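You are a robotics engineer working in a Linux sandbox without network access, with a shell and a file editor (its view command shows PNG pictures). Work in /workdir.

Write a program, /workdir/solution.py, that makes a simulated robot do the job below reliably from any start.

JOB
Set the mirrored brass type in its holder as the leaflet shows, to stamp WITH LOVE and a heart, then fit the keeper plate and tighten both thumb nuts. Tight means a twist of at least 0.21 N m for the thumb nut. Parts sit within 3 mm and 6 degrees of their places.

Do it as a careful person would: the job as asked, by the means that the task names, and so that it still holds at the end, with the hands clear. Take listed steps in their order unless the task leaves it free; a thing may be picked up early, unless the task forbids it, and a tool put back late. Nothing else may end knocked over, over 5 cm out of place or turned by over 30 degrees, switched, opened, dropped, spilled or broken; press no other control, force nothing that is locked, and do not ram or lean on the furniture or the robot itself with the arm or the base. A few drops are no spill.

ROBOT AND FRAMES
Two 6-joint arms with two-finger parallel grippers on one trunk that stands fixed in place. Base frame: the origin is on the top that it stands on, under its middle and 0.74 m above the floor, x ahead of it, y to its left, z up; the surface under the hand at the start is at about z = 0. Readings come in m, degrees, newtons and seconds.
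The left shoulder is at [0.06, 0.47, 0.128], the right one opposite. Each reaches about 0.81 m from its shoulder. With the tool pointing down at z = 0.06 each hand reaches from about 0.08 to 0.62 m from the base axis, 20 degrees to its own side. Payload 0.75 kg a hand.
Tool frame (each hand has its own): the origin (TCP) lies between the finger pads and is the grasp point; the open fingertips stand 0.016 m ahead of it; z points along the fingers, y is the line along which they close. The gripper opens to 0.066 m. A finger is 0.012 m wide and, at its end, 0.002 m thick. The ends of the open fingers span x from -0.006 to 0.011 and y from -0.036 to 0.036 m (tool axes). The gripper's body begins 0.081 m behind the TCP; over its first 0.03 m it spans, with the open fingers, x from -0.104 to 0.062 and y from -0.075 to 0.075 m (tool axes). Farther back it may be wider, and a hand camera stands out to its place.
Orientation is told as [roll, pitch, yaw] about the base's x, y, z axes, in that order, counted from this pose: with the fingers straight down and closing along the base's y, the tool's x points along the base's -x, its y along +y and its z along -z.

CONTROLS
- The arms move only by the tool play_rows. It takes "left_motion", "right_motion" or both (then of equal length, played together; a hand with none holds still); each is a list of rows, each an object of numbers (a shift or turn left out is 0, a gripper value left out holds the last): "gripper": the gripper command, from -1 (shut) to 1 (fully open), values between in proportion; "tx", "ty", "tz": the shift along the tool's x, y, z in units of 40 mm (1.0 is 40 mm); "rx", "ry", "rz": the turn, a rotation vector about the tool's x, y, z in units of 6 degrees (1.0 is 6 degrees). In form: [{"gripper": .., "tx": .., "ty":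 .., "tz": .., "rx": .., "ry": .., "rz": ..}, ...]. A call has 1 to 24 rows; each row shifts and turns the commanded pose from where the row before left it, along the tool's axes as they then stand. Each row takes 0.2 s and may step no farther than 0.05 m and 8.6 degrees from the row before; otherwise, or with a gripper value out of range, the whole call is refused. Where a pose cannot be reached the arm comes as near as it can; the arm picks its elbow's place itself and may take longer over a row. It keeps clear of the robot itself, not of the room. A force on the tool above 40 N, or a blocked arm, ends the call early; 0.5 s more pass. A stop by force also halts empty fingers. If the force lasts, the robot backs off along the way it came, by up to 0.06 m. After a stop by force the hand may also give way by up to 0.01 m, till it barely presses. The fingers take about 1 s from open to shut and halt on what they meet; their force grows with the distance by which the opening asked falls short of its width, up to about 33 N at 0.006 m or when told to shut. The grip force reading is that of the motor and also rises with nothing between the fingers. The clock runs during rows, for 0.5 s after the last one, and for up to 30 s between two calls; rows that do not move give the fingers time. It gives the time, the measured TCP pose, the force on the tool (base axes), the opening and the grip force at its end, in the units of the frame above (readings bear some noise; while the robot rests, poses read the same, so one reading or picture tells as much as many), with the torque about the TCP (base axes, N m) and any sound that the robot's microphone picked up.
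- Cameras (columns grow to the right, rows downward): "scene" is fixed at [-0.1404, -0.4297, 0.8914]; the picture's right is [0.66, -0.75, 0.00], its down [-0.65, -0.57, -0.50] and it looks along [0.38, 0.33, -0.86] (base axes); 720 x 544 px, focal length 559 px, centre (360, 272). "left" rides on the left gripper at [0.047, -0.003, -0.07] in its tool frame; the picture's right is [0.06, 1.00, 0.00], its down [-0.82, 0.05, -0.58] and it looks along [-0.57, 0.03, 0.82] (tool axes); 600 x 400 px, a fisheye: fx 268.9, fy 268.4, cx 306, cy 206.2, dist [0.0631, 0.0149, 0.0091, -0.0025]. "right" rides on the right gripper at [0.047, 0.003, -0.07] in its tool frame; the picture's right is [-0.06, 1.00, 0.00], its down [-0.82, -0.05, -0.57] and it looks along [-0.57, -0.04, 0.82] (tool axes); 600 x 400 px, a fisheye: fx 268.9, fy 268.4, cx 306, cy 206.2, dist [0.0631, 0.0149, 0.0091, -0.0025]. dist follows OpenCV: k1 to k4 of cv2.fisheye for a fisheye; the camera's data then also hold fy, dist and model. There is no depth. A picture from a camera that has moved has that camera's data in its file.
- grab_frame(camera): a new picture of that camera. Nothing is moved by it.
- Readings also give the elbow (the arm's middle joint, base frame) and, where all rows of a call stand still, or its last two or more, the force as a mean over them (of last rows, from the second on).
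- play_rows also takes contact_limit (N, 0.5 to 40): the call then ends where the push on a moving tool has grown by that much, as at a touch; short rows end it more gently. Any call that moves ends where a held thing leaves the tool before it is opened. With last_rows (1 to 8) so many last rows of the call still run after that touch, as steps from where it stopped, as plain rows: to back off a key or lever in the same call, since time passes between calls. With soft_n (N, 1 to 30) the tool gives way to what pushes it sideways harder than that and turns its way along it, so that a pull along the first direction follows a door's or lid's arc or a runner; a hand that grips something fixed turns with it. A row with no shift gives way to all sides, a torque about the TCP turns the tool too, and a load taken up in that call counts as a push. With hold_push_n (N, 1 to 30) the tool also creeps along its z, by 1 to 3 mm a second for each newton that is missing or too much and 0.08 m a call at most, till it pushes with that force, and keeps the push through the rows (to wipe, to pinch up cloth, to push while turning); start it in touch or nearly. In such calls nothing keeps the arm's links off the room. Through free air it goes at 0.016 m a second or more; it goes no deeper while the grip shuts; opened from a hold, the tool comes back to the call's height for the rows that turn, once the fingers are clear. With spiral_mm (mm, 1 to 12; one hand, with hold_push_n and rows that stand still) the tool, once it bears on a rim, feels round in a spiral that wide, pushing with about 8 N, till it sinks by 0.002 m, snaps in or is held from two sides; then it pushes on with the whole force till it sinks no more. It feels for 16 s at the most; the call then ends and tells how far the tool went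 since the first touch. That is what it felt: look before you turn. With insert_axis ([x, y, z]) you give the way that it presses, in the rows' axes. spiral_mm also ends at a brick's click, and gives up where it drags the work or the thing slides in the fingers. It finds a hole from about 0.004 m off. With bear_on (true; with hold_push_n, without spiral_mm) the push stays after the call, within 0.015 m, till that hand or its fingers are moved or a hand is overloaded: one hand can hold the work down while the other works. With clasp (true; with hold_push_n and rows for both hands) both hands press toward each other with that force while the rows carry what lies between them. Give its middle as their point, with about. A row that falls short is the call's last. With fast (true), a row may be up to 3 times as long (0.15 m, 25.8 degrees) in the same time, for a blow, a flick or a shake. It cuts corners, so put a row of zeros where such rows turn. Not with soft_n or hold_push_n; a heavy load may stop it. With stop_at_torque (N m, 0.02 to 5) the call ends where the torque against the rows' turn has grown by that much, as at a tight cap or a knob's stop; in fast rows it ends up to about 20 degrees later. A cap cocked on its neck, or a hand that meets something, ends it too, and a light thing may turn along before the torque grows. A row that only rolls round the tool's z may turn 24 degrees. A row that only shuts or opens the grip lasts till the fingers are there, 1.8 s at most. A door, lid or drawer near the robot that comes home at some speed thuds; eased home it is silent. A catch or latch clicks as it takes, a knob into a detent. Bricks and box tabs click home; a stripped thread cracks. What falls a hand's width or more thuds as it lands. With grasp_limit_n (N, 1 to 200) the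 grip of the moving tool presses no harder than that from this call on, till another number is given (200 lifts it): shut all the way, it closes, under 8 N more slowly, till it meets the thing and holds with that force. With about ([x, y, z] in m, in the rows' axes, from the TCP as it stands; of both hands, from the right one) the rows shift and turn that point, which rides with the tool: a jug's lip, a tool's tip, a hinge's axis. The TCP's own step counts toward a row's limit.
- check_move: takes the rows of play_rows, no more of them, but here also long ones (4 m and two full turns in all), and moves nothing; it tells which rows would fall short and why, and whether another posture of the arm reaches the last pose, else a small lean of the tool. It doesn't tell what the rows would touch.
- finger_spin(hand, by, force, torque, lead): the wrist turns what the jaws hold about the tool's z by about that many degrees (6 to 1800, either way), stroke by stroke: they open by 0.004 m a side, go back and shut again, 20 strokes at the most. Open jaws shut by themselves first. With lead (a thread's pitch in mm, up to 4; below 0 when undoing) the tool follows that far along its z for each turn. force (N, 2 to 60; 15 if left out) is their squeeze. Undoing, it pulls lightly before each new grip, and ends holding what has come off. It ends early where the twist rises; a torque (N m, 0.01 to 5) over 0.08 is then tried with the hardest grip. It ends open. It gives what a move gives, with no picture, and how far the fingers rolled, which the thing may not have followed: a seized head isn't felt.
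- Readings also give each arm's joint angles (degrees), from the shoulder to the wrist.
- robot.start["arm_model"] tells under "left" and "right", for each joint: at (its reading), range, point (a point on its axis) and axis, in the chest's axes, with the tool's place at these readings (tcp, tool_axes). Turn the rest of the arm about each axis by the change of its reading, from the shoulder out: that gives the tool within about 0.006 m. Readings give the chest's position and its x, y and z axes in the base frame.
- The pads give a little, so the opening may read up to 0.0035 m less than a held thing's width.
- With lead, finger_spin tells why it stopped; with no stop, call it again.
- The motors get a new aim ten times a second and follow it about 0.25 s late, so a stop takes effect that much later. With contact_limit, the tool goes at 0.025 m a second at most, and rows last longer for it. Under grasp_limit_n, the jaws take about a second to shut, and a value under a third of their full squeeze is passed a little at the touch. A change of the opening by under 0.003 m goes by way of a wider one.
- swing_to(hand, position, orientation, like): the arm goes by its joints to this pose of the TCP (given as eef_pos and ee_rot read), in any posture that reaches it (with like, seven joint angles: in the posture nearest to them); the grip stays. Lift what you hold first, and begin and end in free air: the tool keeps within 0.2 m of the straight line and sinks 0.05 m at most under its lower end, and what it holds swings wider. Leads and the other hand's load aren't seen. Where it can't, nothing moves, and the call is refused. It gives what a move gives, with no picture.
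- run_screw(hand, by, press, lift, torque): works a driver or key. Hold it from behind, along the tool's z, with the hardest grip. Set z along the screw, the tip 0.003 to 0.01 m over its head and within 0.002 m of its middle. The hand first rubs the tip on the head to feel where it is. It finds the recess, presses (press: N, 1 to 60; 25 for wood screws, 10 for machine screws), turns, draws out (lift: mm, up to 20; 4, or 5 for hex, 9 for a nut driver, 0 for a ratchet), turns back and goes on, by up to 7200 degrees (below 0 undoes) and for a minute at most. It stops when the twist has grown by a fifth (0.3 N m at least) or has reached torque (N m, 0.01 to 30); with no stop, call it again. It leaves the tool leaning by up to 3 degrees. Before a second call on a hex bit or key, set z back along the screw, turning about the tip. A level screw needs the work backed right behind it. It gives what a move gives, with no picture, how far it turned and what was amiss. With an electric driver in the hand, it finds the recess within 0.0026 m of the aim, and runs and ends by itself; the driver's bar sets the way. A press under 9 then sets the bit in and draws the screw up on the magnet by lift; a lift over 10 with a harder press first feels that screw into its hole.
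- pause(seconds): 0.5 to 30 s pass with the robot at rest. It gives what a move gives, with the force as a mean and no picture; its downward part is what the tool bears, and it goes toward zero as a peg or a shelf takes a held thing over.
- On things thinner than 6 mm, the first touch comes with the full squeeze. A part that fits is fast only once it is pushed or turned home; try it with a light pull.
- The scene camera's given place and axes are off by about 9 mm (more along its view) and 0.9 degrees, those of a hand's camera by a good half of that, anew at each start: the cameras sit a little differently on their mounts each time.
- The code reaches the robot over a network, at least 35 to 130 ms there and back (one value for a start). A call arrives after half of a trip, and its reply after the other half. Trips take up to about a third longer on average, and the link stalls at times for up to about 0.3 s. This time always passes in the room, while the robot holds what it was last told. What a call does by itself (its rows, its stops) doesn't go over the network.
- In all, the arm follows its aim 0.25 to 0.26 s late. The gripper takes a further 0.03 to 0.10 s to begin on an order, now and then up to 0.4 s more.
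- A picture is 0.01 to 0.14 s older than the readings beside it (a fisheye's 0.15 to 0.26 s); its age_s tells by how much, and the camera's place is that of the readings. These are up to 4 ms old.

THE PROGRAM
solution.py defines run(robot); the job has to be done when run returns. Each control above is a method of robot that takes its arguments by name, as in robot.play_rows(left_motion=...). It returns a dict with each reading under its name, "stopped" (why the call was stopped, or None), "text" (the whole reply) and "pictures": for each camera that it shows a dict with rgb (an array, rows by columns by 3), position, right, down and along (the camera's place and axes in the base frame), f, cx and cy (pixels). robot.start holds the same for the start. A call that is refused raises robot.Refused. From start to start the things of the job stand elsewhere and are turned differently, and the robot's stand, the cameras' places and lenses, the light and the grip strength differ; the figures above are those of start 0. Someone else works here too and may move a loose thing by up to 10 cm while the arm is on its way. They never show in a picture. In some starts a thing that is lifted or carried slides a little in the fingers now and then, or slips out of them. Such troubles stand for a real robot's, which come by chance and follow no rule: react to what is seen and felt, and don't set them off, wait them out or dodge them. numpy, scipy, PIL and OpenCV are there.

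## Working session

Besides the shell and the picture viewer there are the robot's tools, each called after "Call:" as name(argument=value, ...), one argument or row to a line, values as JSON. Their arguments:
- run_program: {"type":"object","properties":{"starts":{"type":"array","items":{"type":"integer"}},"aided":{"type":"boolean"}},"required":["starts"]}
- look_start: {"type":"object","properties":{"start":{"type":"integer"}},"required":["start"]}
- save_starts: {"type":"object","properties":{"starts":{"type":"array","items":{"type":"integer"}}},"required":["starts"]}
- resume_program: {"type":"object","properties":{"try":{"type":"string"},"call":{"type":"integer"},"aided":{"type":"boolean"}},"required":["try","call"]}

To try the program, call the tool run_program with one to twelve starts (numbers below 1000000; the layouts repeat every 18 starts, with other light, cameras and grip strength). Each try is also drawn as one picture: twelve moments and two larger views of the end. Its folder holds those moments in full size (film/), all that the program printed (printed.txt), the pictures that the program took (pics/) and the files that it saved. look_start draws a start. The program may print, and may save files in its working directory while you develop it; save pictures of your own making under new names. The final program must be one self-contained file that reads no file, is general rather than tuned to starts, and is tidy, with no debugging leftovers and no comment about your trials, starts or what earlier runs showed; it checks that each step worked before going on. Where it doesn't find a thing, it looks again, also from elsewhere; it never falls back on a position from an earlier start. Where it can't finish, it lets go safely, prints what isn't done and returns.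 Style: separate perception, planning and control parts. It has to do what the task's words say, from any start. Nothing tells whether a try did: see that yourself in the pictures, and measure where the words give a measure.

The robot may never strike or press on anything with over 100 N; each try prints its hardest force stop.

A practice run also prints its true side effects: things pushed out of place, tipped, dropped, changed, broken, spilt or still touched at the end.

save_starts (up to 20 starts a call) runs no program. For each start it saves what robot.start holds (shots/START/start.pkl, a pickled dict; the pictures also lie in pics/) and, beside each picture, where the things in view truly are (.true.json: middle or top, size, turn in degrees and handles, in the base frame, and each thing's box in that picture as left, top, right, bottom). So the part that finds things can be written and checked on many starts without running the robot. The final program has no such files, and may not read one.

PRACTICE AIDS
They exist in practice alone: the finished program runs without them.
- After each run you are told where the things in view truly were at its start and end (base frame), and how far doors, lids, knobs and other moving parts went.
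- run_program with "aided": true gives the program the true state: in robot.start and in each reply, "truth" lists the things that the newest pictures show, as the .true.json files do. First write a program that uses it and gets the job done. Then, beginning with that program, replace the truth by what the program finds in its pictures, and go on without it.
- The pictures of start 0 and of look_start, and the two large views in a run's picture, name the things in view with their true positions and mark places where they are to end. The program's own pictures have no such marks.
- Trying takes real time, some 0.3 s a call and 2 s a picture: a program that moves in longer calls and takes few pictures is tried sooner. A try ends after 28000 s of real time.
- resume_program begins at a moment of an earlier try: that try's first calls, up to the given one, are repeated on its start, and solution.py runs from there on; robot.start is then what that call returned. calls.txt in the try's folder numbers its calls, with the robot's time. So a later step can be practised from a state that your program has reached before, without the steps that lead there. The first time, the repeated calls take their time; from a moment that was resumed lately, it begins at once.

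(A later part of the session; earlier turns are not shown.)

Call:
run_program(
  starts=[45,46,47,48,49,50,51,52,53,55,57,61],
)

```text
start 45: the program ran to its end; ended at 818 s after 467 calls; force stops 0; side effects: none; picture: runs/029_start45/film.png
truly, at the start (base frame, m): steel type holder middle [0.202, 0.06, 0.027], turned -90.0 degrees; letter w type block middle [0.384, 0.115, 0.025], turned -97.0 degrees; letter i type block middle [0.388, 0.068, 0.025], turned -83.0 degrees; letter t type block middle [0.232, -0.189, 0.025], turned 159.0 degrees; letter h type block middle [0.424, 0.045, 0.009], turned 105.0 degrees; blank type block middle [0.335, 0.049, 0.021], turned -86.0 degrees; letter l type block middle [0.117, -0.196, 0.009], turned 89.0 degrees; letter o type block middle [0.209, 0.419, 0.017], turned 63.0 degrees; letter v type block middle [0.207, -0.288, 0.017], turned -77.0 degrees; letter e type block middle [0.116, 0.054, 0.017], turned 89.0 degrees; heart type block middle [0.367, 0.399, 0.017], turned 68.0 degrees; black keeper plate middle [0.29, 0.06, 0.023], turned -90.0 degrees; thumb nut middle [0.075, 0.247, 0.007], turned 102.0 degrees; thumb nut middle [0.356, -0.025, 0.015], turned 113.0 degrees; letter s type block middle [0.3, 0.26, 0.025], turned -90.0 degrees; letter n type block middle [0.245, 0.26, 0.025], turned -90.0 degrees
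truly, at the end (base frame, m): steel type holder middle [0.202, 0.061, 0.027], turned -90.0 degrees; letter w type block middle [0.202, -0.004, 0.039], turned -90.0 degrees; letter i type block middle [0.202, 0.011, 0.039], turned -90.0 degrees; letter t type block middle [0.202, 0.025, 0.039], turned -90.0 degrees; letter h type block middle [0.202, 0.039, 0.039], turned -90.0 degrees; blank type block middle [0.202, 0.054, 0.035], turned -91.0 degrees; letter l type block middle [0.202, 0.068, 0.039], turned -90.0 degrees; letter o type block middle [0.202, 0.082, 0.039], turned -90.0 degrees; letter v type block middle [0.202, 0.096, 0.039], turned -90.0 degrees; letter e type block middle [0.202, 0.11, 0.039], turned -90.0 degrees; heart type block middle [0.202, 0.124, 0.039], turned -90.0 degrees; black keeper plate middle [0.203, 0.059, 0.032], turned -90.0 degrees; thumb nut middle [0.202, 0.173, 0.041], turned 113.0 degrees; thumb nut middle [0.202, -0.051, 0.041], turned 91.0 degrees; letter a type block middle [0.19, 0.29, 0.025], turned -90.0 degrees; letter n type block middle [0.245, 0.26, 0.025], turned -90.0 degrees
END []

start 46: the program ran to its end; ended at 1128 s after 654 calls; force stops 0; side effects: none; picture: runs/029_start46/film.png
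truly, at the start (base frame, m): steel type holder middle [0.152, 0.06, 0.027], turned -90.0 degrees; letter w type block middle [0.222, 0.355, 0.025], turned -54.0 degrees; letter i type block middle [0.081, 0.071, 0.017], turned -55.0 degrees; letter t type block middle [0.354, -0.212, 0.017], turned 111.0 degrees; letter h type block middle [0.063, -0.296, 0.017], turned -101.0 degrees; blank type block middle [0.104, 0.276, 0.021], turned 116.0 degrees; letter l type block middle [0.375, -0.03, 0.009], turned 105.0 degrees; letter o type block middle [0.334, 0.047, 0.025], turned -118.0 degrees; letter v type block middle [0.223, -0.249, 0.025], turned -140.0 degrees; letter e type block middle [0.141, -0.28, 0.007], turned -73.0 degrees; heart type block middle [0.381, 0.371, 0.017], turned 120.0 degrees; black keeper plate middle [0.24, 0.06, 0.023], turned -90.0 degrees; thumb nut middle [0.137, 0.345, 0.015], turned -31.0 degrees; thumb nut middle [0.178, -0.15, 0.015], turned -21.0 degrees; letter s type block middle [0.25, 0.26, 0.025], turned -90.0 degrees; type leaflet middle [0.514, -0.021, 0.133], turned -90.0 degrees
truly, at the end (base frame, m): steel type holder middle [0.152, 0.06, 0.027], turned -90.0 degrees; letter w type block middle [0.152, -0.004, 0.039], turned -90.0 degrees; letter i type block middle [0.152, 0.01, 0.039], turned 90.0 degrees; letter t type block middle [0.152, 0.024, 0.039], turned -90.0 degrees; letter h type block middle [0.152, 0.038, 0.039], turned -90.0 degrees; blank type block middle [0.152, 0.052, 0.035], turned 90.0 degrees; letter l type block middle [0.152, 0.067, 0.039], turned -90.0 degrees; letter o type block middle [0.152, 0.082, 0.039], turned -90.0 degrees; letter v type block middle [0.152, 0.096, 0.039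], turned -89.0 degrees; letter e type block middle [0.152, 0.11, 0.039], turned -90.0 degrees; heart type block middle [0.152, 0.125, 0.039], turned -90.0 degrees; black keeper plate middle [0.152, 0.062, 0.032], turned -90.0 degrees; thumb nut middle [0.152, 0.172, 0.041], turned 103.0 degrees; thumb nut middle [0.152, -0.052, 0.041], turned -44.0 degrees; letter s type block middle [0.25, 0.26, 0.025], turned -90.0 degrees; letter n type block middle [0.195, 0.26, 0.025], turned -90.0 degrees
END []

start 47: the program ran to its end; ended at 806 s after 485 calls; force stops 0; side effects: none; picture: runs/029_start47/film.png
truly, at the start (base frame, m): steel type holder middle [0.252, 0.06, 0.027], turned -90.0 degrees; letter w type block middle [0.307, 0.358, 0.025], turned 48.0 degrees; letter i type block middle [0.158, -0.022, 0.009], turned -85.0 degrees; letter t type block middle [0.169, -0.294, 0.017], turned -22.0 degrees; letter h type block middle [0.426, -0.132, 0.025], turned 121.0 degrees; blank type block middle [0.292, 0.217, 0.021], turned 180.0 degrees; letter l type block middle [0.315, -0.258, 0.017], turned -86.0 degrees; letter o type block middle [0.412, 0.127, 0.025], turned 69.0 degrees; letter v type block middle [0.148, -0.123, 0.017], turned -137.0 degrees; letter e type block middle [0.291, -0.114, 0.025], turned -74.0 degrees; heart type block middle [0.349, 0.211, 0.025], turned 171.0 degrees; black keeper plate middle [0.34, 0.06, 0.023], turned -90.0 degrees; thumb nut middle [0.186, 0.438, 0.007], turned 67.0 degrees; thumb nut middle [0.331, -0.321, 0.007], turned 62.0 degrees; type board middle [0.32, 0.06, 0.01], turned -90.0 degrees; letter n type block middle [0.295, 0.26, 0.025], turned -90.0 degrees
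truly, at the end (base frame, m): steel type holder middle [0.251, 0.061, 0.027], turned -90.0 degrees; letter w type block middle [0.251, -0.004, 0.039], turned -89.0 degrees; letter i type block middle [0.251, 0.01, 0.039], turned 89.0 degrees; letter t type block middle [0.251, 0.025, 0.039], turned -89.0 degrees; letter h type block middle [0.251, 0.039, 0.039], turned 92.0 degrees; blank type block middle [0.251, 0.054, 0.035], turned 90.0 degrees; letter l type block middle [0.251, 0.068, 0.039], turned -90.0 degrees; letter o type block middle [0.251, 0.082, 0.039], turned 90.0 degrees; letter v type block middle [0.251, 0.096, 0.039], turned -90.0 degrees; letter e type block middle [0.251, 0.11, 0.039], turned -90.0 degrees; heart type block middle [0.251, 0.125, 0.039], turned -90.0 degrees; black keeper plate middle [0.251, 0.06, 0.032], turned -90.0 degrees; thumb nut middle [0.252, 0.173, 0.041], turned -141.0 degrees; thumb nut middle [0.251, -0.051, 0.041], turned 77.0 degrees; letter a type block middle [0.24, 0.29, 0.025], turned -90.0 degrees; letter n type block middle [0.295, 0.26, 0.025], turned -90.0 degrees
END []

start 48: the program ran to its end; ended at 845 s after 483 calls; force stops 0; side effects: none; picture: runs/029_start48/film.png
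truly, at the start (base frame, m): steel type holder middle [0.252, -0.04, 0.027], turned -90.0 degrees; letter w type block middle [0.381, 0.246, 0.025], turned 77.0 degrees; letter i type block middle [0.423, -0.271, 0.025], turned 161.0 degrees; letter t type block middle [0.401, 0.02, 0.025], turned -108.0 degrees; letter h type block middle [0.282, -0.381, 0.017], turned 71.0 degrees; blank type block middle [0.345, 0.316, 0.013], turned 92.0 degrees; letter l type block middle [0.172, -0.224, 0.007], turned -46.0 degrees; letter o type block middle [0.435, -0.036, 0.025], turned 117.0 degrees; letter v type block middle [0.154, -0.085, 0.017], turned -176.0 degrees; letter e type block middle [0.413, -0.12, 0.025], turned -34.0 degrees; heart type block middle [0.465, 0.115, 0.017], turned -162.0 degrees; black keeper plate middle [0.34, -0.04, 0.023], turned -90.0 degrees; thumb nut middle [0.118, 0.261, 0.007], turned 111.0 degrees; thumb nut middle [0.293, -0.214, 0.015], turned -87.0 degrees; letter s type block middle [0.35, 0.16, 0.025], turned -90.0 degrees; letter n type block middle [0.295, 0.16, 0.025], turned -90.0 degrees
truly, at the end (base frame, m): steel type holder middle [0.252, -0.04, 0.027], turned -90.0 degrees; letter w type block middle [0.251, -0.105, 0.039], turned -91.0 degrees; letter i type block middle [0.251, -0.091, 0.039], turned -90.0 degrees; letter t type block middle [0.251, -0.077, 0.039], turned -90.0 degrees; letter h type block middle [0.252, -0.063, 0.039], turned 90.0 degrees; blank type block middle [0.252, -0.047, 0.035], turned 90.0 degrees; letter l type block middle [0.252, -0.033, 0.039], turned -90.0 degrees; letter o type block middle [0.252, -0.019, 0.039], turned 90.0 degrees; letter v type block middle [0.252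, -0.005, 0.039], turned -90.0 degrees; letter e type block middle [0.252, 0.009, 0.039], turned -90.0 degrees; heart type block middle [0.252, 0.025, 0.039], turned -90.0 degrees; black keeper plate middle [0.251, -0.041, 0.032], turned -90.0 degrees; thumb nut middle [0.252, 0.072, 0.041], turned 93.0 degrees; thumb nut middle [0.252, -0.152, 0.041], turned -96.0 degrees; letter a type block middle [0.24, 0.19, 0.025], turned -90.0 degrees; letter n type block middle [0.295, 0.16, 0.025], turned -90.0 degrees
END []

start 49: the program ran to its end; ended at 826 s after 474 calls; force stops 0; side effects: none; picture: runs/029_start49/film.png
truly, at the start (base frame, m): steel type holder middle [0.252, 0.06, 0.027], turned -90.0 degrees; letter w type block middle [0.465, 0.297, 0.007], turned -126.0 degrees; letter i type block middle [0.165, -0.089, 0.007], turned 10.0 degrees; letter t type block middle [0.207, -0.241, 0.025], turned -17.0 degrees; letter h type block middle [0.406, -0.146, 0.025], turned -53.0 degrees; blank type block middle [0.181, 0.253, 0.013], turned 165.0 degrees; letter l type block middle [0.177, -0.277, 0.017], turned -118.0 degrees; letter o type block middle [0.429, 0.4, 0.017], turned 52.0 degrees; letter v type block middle [0.362, -0.241, 0.025], turned 106.0 degrees; letter e type block middle [0.424, 0.059, 0.025], turned 113.0 degrees; heart type block middle [0.438, 0.144, 0.025], turned -133.0 degrees; black keeper plate middle [0.34, 0.06, 0.023], turned -90.0 degrees; thumb nut middle [0.266, 0.422, 0.007], turned 24.0 degrees; thumb nut middle [0.282, -0.289, 0.007], turned 31.0 degrees; type board middle [0.32, 0.06, 0.01], turned -90.0 degrees; letter s type block middle [0.35, 0.26, 0.025], turned -90.0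 degrees
truly, at the end (base frame, m): steel type holder middle [0.252, 0.06, 0.027], turned -90.0 degrees; letter w type block middle [0.252, -0.005, 0.039], turned -91.0 degrees; letter i type block middle [0.252, 0.01, 0.039], turned 89.0 degrees; letter t type block middle [0.252, 0.025, 0.039], turned -91.0 degrees; letter h type block middle [0.252, 0.039, 0.039], turned -90.0 degrees; blank type block middle [0.252, 0.053, 0.035], turned 90.0 degrees; letter l type block middle [0.252, 0.067, 0.039], turned -91.0 degrees; letter o type block middle [0.252, 0.081, 0.039], turned -90.0 degrees; letter v type block middle [0.252, 0.096, 0.039], turned -90.0 degrees; letter e type block middle [0.252, 0.11, 0.039], turned -90.0 degrees; heart type block middle [0.252, 0.124, 0.039], turned -90.0 degrees; black keeper plate middle [0.251, 0.06, 0.032], turned -90.0 degrees; thumb nut middle [0.253, 0.172, 0.041], turned -30.0 degrees; thumb nut middle [0.251, -0.052, 0.041], turned 66.0 degrees; letter a type block middle [0.24, 0.29, 0.025], turned -90.0 degrees; letter n type block middle [0.295, 0.26, 0.025], turned -90.0 degrees
END []

start 50: the program ran to its end; ended at 2041 s after 1297 calls; force stops 0; side effects: none; picture: runs/029_start50/film.png
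truly, at the start (base frame, m): steel type holder middle [0.191, -0.04, 0.026], turned -51.0 degrees; letter w type block middle [0.308, 0.171, 0.025], turned 107.0 degrees; letter i type block middle [0.386, -0.032, 0.025], turned 41.0 degrees; letter t type block middle [0.171, -0.256, 0.017], turned -79.0 degrees; letter h type block middle [0.325, -0.174, 0.025], turned -108.0 degrees; blank type block middle [0.435, 0.284, 0.021], turned 38.0 degrees; letter l type block middle [0.435, -0.189, 0.025], turned -46.0 degrees; letter o type block middle [0.233, 0.121, 0.025], turned 28.0 degrees; letter v type block middle [0.153, -0.292, 0.017], turned 108.0 degrees; letter e type block middle [0.185, -0.347, 0.017], turned 27.0 degrees; heart type block middle [0.277, 0.311, 0.025], turned -28.0 degrees; black keeper plate middle [0.34, 0.01, 0.023], turned -90.0 degrees; thumb nut middle [0.445, -0.021, 0.012], turned 25.0 degrees; thumb nut middle [0.263, -0.335, 0.007], turned 141.0 degrees; letter s type block middle [0.35, 0.21, 0.025], turned -90.0 degrees; letter a type block middle [0.24, 0.24, 0.025], turned -90.0 degrees
truly, at the end (base frame, m): steel type holder middle [0.176, -0.042, 0.026], turned -32.0 degrees; letter w type block middle [0.227, -0.075, 0.04], turned -32.0 degrees; letter i type block middle [0.215, -0.067, 0.039], turned 148.0 degrees; letter t type block middle [0.203, -0.06, 0.039], turned -32.0 degrees; letter h type block middle [0.191, -0.053, 0.038], turned -32.0 degrees; blank type block middle [0.18, -0.045, 0.034], turned -32.0 degrees; letter l type block middle [0.168, -0.038, 0.037], turned -32.0 degrees; letter o type block middle [0.156, -0.03, 0.036], turned 148.0 degrees; letter v type block middle [0.144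, -0.023, 0.036], turned -32.0 degrees; letter e type block middle [0.132, -0.016, 0.035], turned -32.0 degrees; heart type block middle [0.12, -0.008, 0.035], turned -32.0 degrees; black keeper plate middle [0.174, -0.041, 0.031], turned -32.0 degrees; thumb nut middle [0.27, -0.101, 0.045], turned -89.0 degrees; thumb nut middle [0.282, -0.178, 0.015], turned 130.0 degrees; letter a type block middle [0.242, 0.244, 0.025], turned -90.0 degrees; letter n type block middle [0.297, 0.214, 0.025], turned -90.0 degrees
END ['tighten a nut', 'tighten a nut']

start 51: the program ran to its end; ended at 3330 s after 1473 calls; force stops 0; side effects: none; picture: runs/029_start51/film.png
truly, at the start (base frame, m): steel type holder middle [0.162, -0.099, 0.019], turned 88.0 degrees; letter w type block middle [0.234, 0.233, 0.025], turned -115.0 degrees; letter i type block middle [0.27, -0.093, 0.025], turned -63.0 degrees; letter t type block middle [0.465, -0.175, 0.007], turned -174.0 degrees; letter h type block middle [0.347, -0.329, 0.015], turned 13.0 degrees; blank type block middle [0.47, 0.056, 0.007], turned 31.0 degrees; letter l type block middle [0.426, -0.122, 0.025], turned 134.0 degrees; letter o type block middle [0.467, -0.02, 0.007], turned 139.0 degrees; letter v type block middle [0.258, -0.134, 0.025], turned 30.0 degrees; letter e type block middle [0.396, -0.002, 0.025], turned -154.0 degrees; heart type block middle [0.334, 0.312, 0.017], turned -167.0 degrees; black keeper plate middle [0.343, -0.039, 0.023], turned -90.0 degrees; thumb nut middle [0.417, 0.197, 0.015], turned -171.0 degrees; thumb nut middle [0.255, -0.031, 0.015], turned -134.0 degrees; letter s type block middle [0.352, 0.161, 0.025], turned -89.0 degrees;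 letter n type block middle [0.297, 0.16, 0.025], turned -89.0 degrees
truly, at the end (base frame, m): steel type holder middle [0.165, -0.097, 0.019], turned 89.0 degrees; letter w type block middle [0.163, -0.162, 0.031], turned -92.0 degrees; letter i type block middle [0.163, -0.148, 0.031], turned -92.0 degrees; letter t type block middle [0.164, -0.134, 0.031], turned -92.0 degrees; letter h type block middle [0.164, -0.12, 0.031], turned 88.0 degrees; blank type block middle [0.165, -0.106, 0.027], turned -92.0 degrees; letter l type block middle [0.165, -0.092, 0.031], turned -92.0 degrees; letter o type block middle [0.165, -0.077, 0.031], turned -92.0 degrees; letter v type block middle [0.166, -0.063, 0.031], turned -92.0 degrees; letter e type block middle [0.166, -0.048, 0.031], turned -91.0 degrees; heart type block middle [0.166, -0.033, 0.031], turned -91.0 degrees; black keeper plate middle [0.166, -0.098, 0.025], turned -92.0 degrees; thumb nut middle [0.162, -0.21, 0.034], turned -18.0 degrees; thumb nut middle [0.167, 0.014, 0.033], turned -154.0 degrees; letter a type block middle [0.241, 0.19, 0.025], turned -89.0 degrees; letter n type block middle [0.297, 0.16, 0.025], turned -89.0 degrees
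END ['tighten a nut']

start 52: the program ran to its end; ended at 1025 s after 591 calls; force stops 0; side effects: none; picture: runs/029_start52/film.png
truly, at the start (base frame, m): steel type holder middle [0.202, 0.01, 0.027], turned -90.0 degrees; letter w type block middle [0.334, 0.17, 0.025], turned -123.0 degrees; letter i type block middle [0.419, 0.017, 0.007], turned -168.0 degrees; letter t type block middle [0.298, -0.359, 0.017], turned -68.0 degrees; letter h type block middle [0.374, -0.05, 0.025], turned 28.0 degrees; blank type block middle [0.338, 0.038, 0.021], turned -68.0 degrees; letter l type block middle [0.414, -0.221, 0.009], turned 85.0 degrees; letter o type block middle [0.093, 0.052, 0.017], turned 121.0 degrees; letter v type block middle [0.34, -0.27, 0.025], turned -56.0 degrees; letter e type block middle [0.161, -0.216, 0.025], turned -124.0 degrees; heart type block middle [0.108, 0.07, 0.007], turned -11.0 degrees; black keeper plate middle [0.29, 0.01, 0.023], turned -90.0 degrees; thumb nut middle [0.369, 0.33, 0.009], turned 106.0 degrees; thumb nut middle [0.01, -0.108, 0.007], turned 137.0 degrees; type board middle [0.27, 0.01, 0.01], turned -90.0 degrees; letter s type block middle [0.3, 0.21, 0.025], turned -90.0 degrees
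truly, at the end (base frame, m): steel type holder middle [0.201, 0.01, 0.027], turned -90.0 degrees; letter w type block middle [0.201, -0.054, 0.039], turned -90.0 degrees; letter i type block middle [0.201, -0.04, 0.039], turned -90.0 degrees; letter t type block middle [0.201, -0.026, 0.039], turned -90.0 degrees; letter h type block middle [0.201, -0.012, 0.039], turned 90.0 degrees; blank type block middle [0.201, 0.002, 0.035], turned -90.0 degrees; letter l type block middle [0.201, 0.018, 0.039], turned -90.0 degrees; letter o type block middle [0.201, 0.032, 0.039], turned 90.0 degrees; letter v type block middle [0.201, 0.046, 0.039], turned -89.0 degrees; letter e type block middle [0.201, 0.06, 0.039], turned -89.0 degrees; heart type block middle [0.201, 0.075, 0.039], turned -90.0 degrees; black keeper plate middle [0.2, 0.012, 0.032], turned -90.0 degrees; thumb nut middle [0.201, 0.122, 0.041], turned 94.0 degrees; thumb nut middle [0.202, -0.102, 0.041], turned -115.0 degrees; letter a type block middle [0.19, 0.24, 0.025], turned -90.0 degrees; letter n type block middle [0.245, 0.21, 0.025], turned -90.0 degrees
END []

start 53: the program ran to its end; ended at 833 s after 487 calls; force stops 0; side effects: none; picture: runs/029_start53/film.png
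truly, at the start (base frame, m): steel type holder middle [0.132, 0.026, 0.025], turned -71.0 degrees; letter w type block middle [0.121, 0.342, 0.017], turned 14.0 degrees; letter i type block middle [0.306, -0.294, 0.017], turned -17.0 degrees; letter t type block middle [0.165, -0.176, 0.025], turned 41.0 degrees; letter h type block middle [0.249, -0.203, 0.025], turned -42.0 degrees; blank type block middle [0.341, 0.269, 0.021], turned 33.0 degrees; letter l type block middle [0.218, -0.244, 0.025], turned 45.0 degrees; letter o type block middle [0.362, 0.144, 0.025], turned -146.0 degrees; letter v type block middle [0.277, -0.249, 0.025], turned 95.0 degrees; letter e type block middle [0.116, -0.176, 0.017], turned -57.0 degrees; heart type block middle [0.075, 0.337, 0.017], turned 179.0 degrees; black keeper plate middle [0.29, 0.06, 0.023], turned -90.0 degrees; thumb nut middle [0.345, 0.377, 0.011], turned 110.0 degrees; thumb nut middle [0.346, -0.003, 0.015], turned 11.0 degrees; type board middle [0.27, 0.06, 0.01], turned -90.0 degrees; letter s type block middle [0.3, 0.26, 0.025], turned -90.0 degrees
truly, at the end (base frame, m): steel type holder middle [0.13, 0.026, 0.025], turned -71.0 degrees; letter w type block middle [0.149, -0.035, 0.039], turned -71.0 degrees; letter i type block middle [0.145, -0.021, 0.038], turned 109.0 degrees; letter t type block middle [0.14, -0.007, 0.038], turned -71.0 degrees; letter h type block middle [0.136, 0.006, 0.038], turned -71.0 degrees; blank type block middle [0.131, 0.019, 0.033], turned -71.0 degrees; letter l type block middle [0.127, 0.032, 0.037], turned -71.0 degrees; letter o type block middle [0.122, 0.046, 0.036], turned 109.0 degrees; letter v type block middle [0.118, 0.059, 0.036],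 turned -71.0 degrees; letter e type block middle [0.113, 0.073, 0.035], turned -71.0 degrees; heart type block middle [0.108, 0.087, 0.035], turned -71.0 degrees; black keeper plate middle [0.129, 0.025, 0.031], turned -72.0 degrees; thumb nut middle [0.093, 0.132, 0.036], turned 84.0 degrees; thumb nut middle [0.165, -0.08, 0.043], turned 1.0 degrees; letter a type block middle [0.191, 0.29, 0.025], turned -90.0 degrees; letter n type block middle [0.246, 0.26, 0.025], turned -90.0 degrees
END []

start 55: the program ran to its end; ended at 817 s after 469 calls; force stops 0; side effects: none; picture: runs/029_start55/film.png
truly, at the start (base frame, m): steel type holder middle [0.152, -0.018, 0.024], turned 72.0 degrees; letter w type block middle [0.167, 0.195, 0.017], turned 163.0 degrees; letter i type block middle [0.294, -0.067, 0.025], turned 29.0 degrees; letter t type block middle [0.245, -0.347, 0.017], turned 135.0 degrees; letter h type block middle [0.292, -0.001, 0.025], turned 149.0 degrees; blank type block middle [0.405, 0.094, 0.021], turned -153.0 degrees; letter l type block middle [0.32, -0.236, 0.025], turned -4.0 degrees; letter o type block middle [0.239, 0.368, 0.017], turned 124.0 degrees; letter v type block middle [0.173, -0.344, 0.017], turned -11.0 degrees; letter e type block middle [0.255, 0.003, 0.025], turned -83.0 degrees; heart type block middle [0.267, 0.314, 0.025], turned 78.0 degrees; black keeper plate middle [0.34, 0.01, 0.023], turned -90.0 degrees; thumb nut middle [0.45, 0.015, 0.009], turned 94.0 degrees; thumb nut middle [0.255, 0.098, 0.015], turned 25.0 degrees; type board middle [0.32, 0.01, 0.01], turned -90.0 degrees; letter n type block middle [0.295, 0.21, 0.025], turned -90.0 degrees
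truly, at the end (base frame, m): steel type holder middle [0.15, -0.017, 0.024], turned 72.0 degrees; letter w type block middle [0.129, -0.079, 0.034], turned -108.0 degrees; letter i type block middle [0.133, -0.065, 0.034], turned 72.0 degrees; letter t type block middle [0.138, -0.052, 0.035], turned -108.0 degrees; letter h type block middle [0.142, -0.039, 0.035], turned 72.0 degrees; blank type block middle [0.147, -0.025, 0.031], turned 73.0 degrees; letter l type block middle [0.151, -0.01, 0.035], turned -108.0 degrees; letter o type block middle [0.155, 0.003, 0.036], turned 72.0 degrees; letter v type block middle [0.16, 0.017, 0.036], turned -108.0 degrees; letter e type block middle [0.164, 0.03, 0.036], turned -108.0 degrees; heart type block middle [0.168, 0.044, 0.037], turned -108.0 degrees; black keeper plate middle [0.149, -0.018, 0.029], turned -108.0 degrees; thumb nut middle [0.183, 0.089, 0.04], turned 71.0 degrees; thumb nut middle [0.115, -0.124, 0.036], turned -3.0 degrees; letter a type block middle [0.24, 0.24, 0.025], turned -90.0 degrees; letter n type block middle [0.295, 0.21, 0.025], turned -90.0 degrees
END []

start 57: the program ran to its end; ended at 893 s after 520 calls; force stops 0; side effects: none; picture: runs/029_start57/film.png
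truly, at the start (base frame, m): steel type holder middle [0.202, 0.01, 0.027], turned -90.0 degrees; letter w type block middle [0.351, -0.019, 0.025], turned 17.0 degrees; letter i type block middle [0.114, -0.021, 0.017], turned 14.0 degrees; letter t type block middle [0.377, -0.2, 0.025], turned 20.0 degrees; letter h type block middle [0.317, -0.191, 0.025], turned 115.0 degrees; blank type block middle [0.094, 0.198, 0.013], turned 97.0 degrees; letter l type block middle [0.289, -0.34, 0.007], turned 116.0 degrees; letter o type block middle [0.392, 0.351, 0.017], turned 115.0 degrees; letter v type block middle [0.377, -0.253, 0.025], turned -66.0 degrees; letter e type block middle [0.347, -0.088, 0.025], turned 140.0 degrees; heart type block middle [0.112, 0.276, 0.007], turned -155.0 degrees; black keeper plate middle [0.29, 0.01, 0.023], turned -90.0 degrees; thumb nut middle [0.397, 0.051, 0.011], turned 172.0 degrees; thumb nut middle [0.369, 0.135, 0.015], turned -73.0 degrees; type board middle [0.27, 0.01, 0.01], turned -90.0 degrees; letter s type block middle [0.3, 0.21, 0.025], turned -90.0 degrees
truly, at the end (base frame, m): steel type holder middle [0.201, 0.009, 0.027], turned -90.0 degrees; letter w type block middle [0.201, -0.055, 0.039], turned -90.0 degrees; letter i type block middle [0.201, -0.041, 0.039], turned 90.0 degrees; letter t type block middle [0.201, -0.027, 0.039], turned -90.0 degrees; letter h type block middle [0.201, -0.013, 0.039], turned 90.0 degrees; blank type block middle [0.201, 0.001, 0.035], turned 90.0 degrees; letter l type block middle [0.201, 0.015, 0.039], turned -90.0 degrees; letter o type block middle [0.201, 0.03, 0.039], turned 90.0 degrees; letter v type block middle [0.201, 0.044, 0.039], turned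 -90.0 degrees; letter e type block middle [0.201, 0.058, 0.039], turned -90.0 degrees; heart type block middle [0.201, 0.074, 0.039], turned -90.0 degrees; black keeper plate middle [0.2, 0.011, 0.032], turned -90.0 degrees; thumb nut middle [0.201, 0.121, 0.041], turned 144.0 degrees; thumb nut middle [0.201, -0.103, 0.041], turned -119.0 degrees; letter a type block middle [0.19, 0.24, 0.025], turned -90.0 degrees; letter n type block middle [0.245, 0.21, 0.025], turned -90.0 degrees
END []

start 61: the program ran to its end; ended at 839 s after 502 calls; force stops 0; side effects: none; picture: runs/029_start61/film.png
truly, at the start (base frame, m): steel type holder middle [0.252, 0.06, 0.027], turned -90.0 degrees; letter w type block middle [0.434, 0.112, 0.025], turned -28.0 degrees; letter i type block middle [0.08, -0.07, 0.017], turned -120.0 degrees; letter t type block middle [0.303, -0.288, 0.017], turned -97.0 degrees; letter h type block middle [0.388, -0.288, 0.009], turned 8.0 degrees; blank type block middle [0.224, 0.395, 0.013], turned -35.0 degrees; letter l type block middle [0.247, -0.28, 0.017], turned 21.0 degrees; letter o type block middle [0.288, 0.405, 0.017], turned 58.0 degrees; letter v type block middle [0.334, -0.22, 0.025], turned -70.0 degrees; letter e type block middle [0.4, -0.137, 0.025], turned 164.0 degrees; heart type block middle [0.117, 0.262, 0.017], turned -54.0 degrees; black keeper plate middle [0.34, 0.06, 0.023], turned -90.0 degrees; thumb nut middle [0.4, -0.004, 0.015], turned 124.0 degrees; thumb nut middle [0.157, -0.269, 0.007], turned 8.0 degrees; type board middle [0.32, 0.06, 0.01], turned -90.0 degrees; letter n type block middle [0.295, 0.26, 0.025], turned -90.0 degrees
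truly, at the end (base frame, m): steel type holder middle [0.252, 0.059, 0.027], turned -90.0 degrees; letter w type block middle [0.252, -0.006, 0.039], turned -90.0 degrees; letter i type block middle [0.252, 0.008, 0.039], turned 90.0 degrees; letter t type block middle [0.252, 0.022, 0.039], turned -90.0 degrees; letter h type block middle [0.252, 0.036, 0.039], turned 90.0 degrees; blank type block middle [0.252, 0.05, 0.035], turned -90.0 degrees; letter l type block middle [0.252, 0.066, 0.039], turned -88.0 degrees; letter o type block middle [0.252, 0.08, 0.039], turned -90.0 degrees; letter v type block middle [0.252, 0.095, 0.039], turned -90.0 degrees; letter e type block middle [0.252, 0.109, 0.039], turned -90.0 degrees; heart type block middle [0.252, 0.123, 0.039], turned -90.0 degrees; black keeper plate middle [0.253, 0.058, 0.032], turned -90.0 degrees; thumb nut middle [0.253, 0.171, 0.041], turned 115.0 degrees; thumb nut middle [0.252, -0.053, 0.041], turned -23.0 degrees; letter a type block middle [0.24, 0.29, 0.025], turned -90.0 degrees; letter n type block middle [0.295, 0.26, 0.025], turned -90.0 degrees
END []
```

```bash
cd /workdir; ls; ls src dev; wc -l src/*
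```

```text
dev
pics
runs
shots
solution.py
src
start0
dev:
ba0.py
ba1.py
base0.py
base1.py
build.sh
c1.py
ed.py
env.py
fing.pkl
fing0.py
fing1.py
fit0.py
h1.py
h2.py
h3.py
h4.py
hooks.py
k1.py
k2.py
kin1.py
lay.py
lg.sh
m_a.py
m_b.py
m_c.py
m_collect.py
m_d.py
m_e.py
m_f.py
m_servo.py
m_servo2.py
mont.py
mv.py
mv2.py
mv3.py
n1.py
p1.py
poses.pkl
resume.txt
sc1.py
sc2.py
sm.sh
t1.py
t2.py
t3.py
t4.py
t5.py
t6.py
t7.py
t8.py
t9.py
v1.py
v10.py
v2.py
v2b.py
v2c.py
v2d.py
v3.py
v4.py
v5.py
v6.py
v7.py
v8.py
v9.py
vis0.py
w1.py
w2.py
w3.py
w4.py

src:
a_geometry.py
b_models.py
c_vision.py
d_calibrate.py
e_things.py
f_world.py
g_plan.py
m_control.py
n_skills.py
p_job.py
   181 src/a_geometry.py
   227 src/b_models.py
   243 src/c_vision.py
   149 src/d_calibrate.py
   313 src/e_things.py
   265 src/f_world.py
   348 src/g_plan.py
   155 src/m_control.py
   441 src/n_skills.py
   174 src/p_job.py
  2496 total
```

```bash
cd /workdir; cat dev/sm.sh dev/lg.sh; ls -d */ | head; ls tries 2>/dev/null | tail -30
```

```text
#!/bin/sh
# sm.sh run-number: setbacks etc. of a batch
for d in /workdir/runs/$1_start*; do r=$(basename $d); echo "== $r"; W=${W:-110} /workdir/dev/lg.sh $r 'SETBACK|pulled|END|PUSHED|thud|crack|Error' | sed -e 's/ t=[0-9]*//' -e 's/SETBACK /S /' | grep -v "arm was stopped: stopped in row .*held thing\|STOP.*held thing" | awk '{k=$0; sub(/^\[[0-9]* *\]/,"",k); if(k!=p) print; p=k}' | head -${H:-14}; done
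#!/bin/sh
# lg.sh run pattern [from] [to]: compact log lines
sed -e 's/ cpu=[0-9]*//' -e "s/finger_spin {'hand': '\(.\)[a-z]*', 'by': \([-0-9]*\)[.0-9]*, 'torque': \([.0-9]*\), [^}]*}/SPIN \1 \2 \3/" -e 's/ *fingers rolled//' -e 's/ \/ stopped.*//' -e 's/\([0-9]\.[0-9][0-9]\)[0-9]*/\1/g' -e 's/  */ /g' /workdir/runs/$1/log.txt | awk -v a=${3:-0} -v b=${4:-99999} '{n=substr($1,2)+0} n>=a&&n<=b' | grep -E "$2" | cut -c1-${W:-200}
dev/
pics/
runs/
shots/
src/
start0/
```

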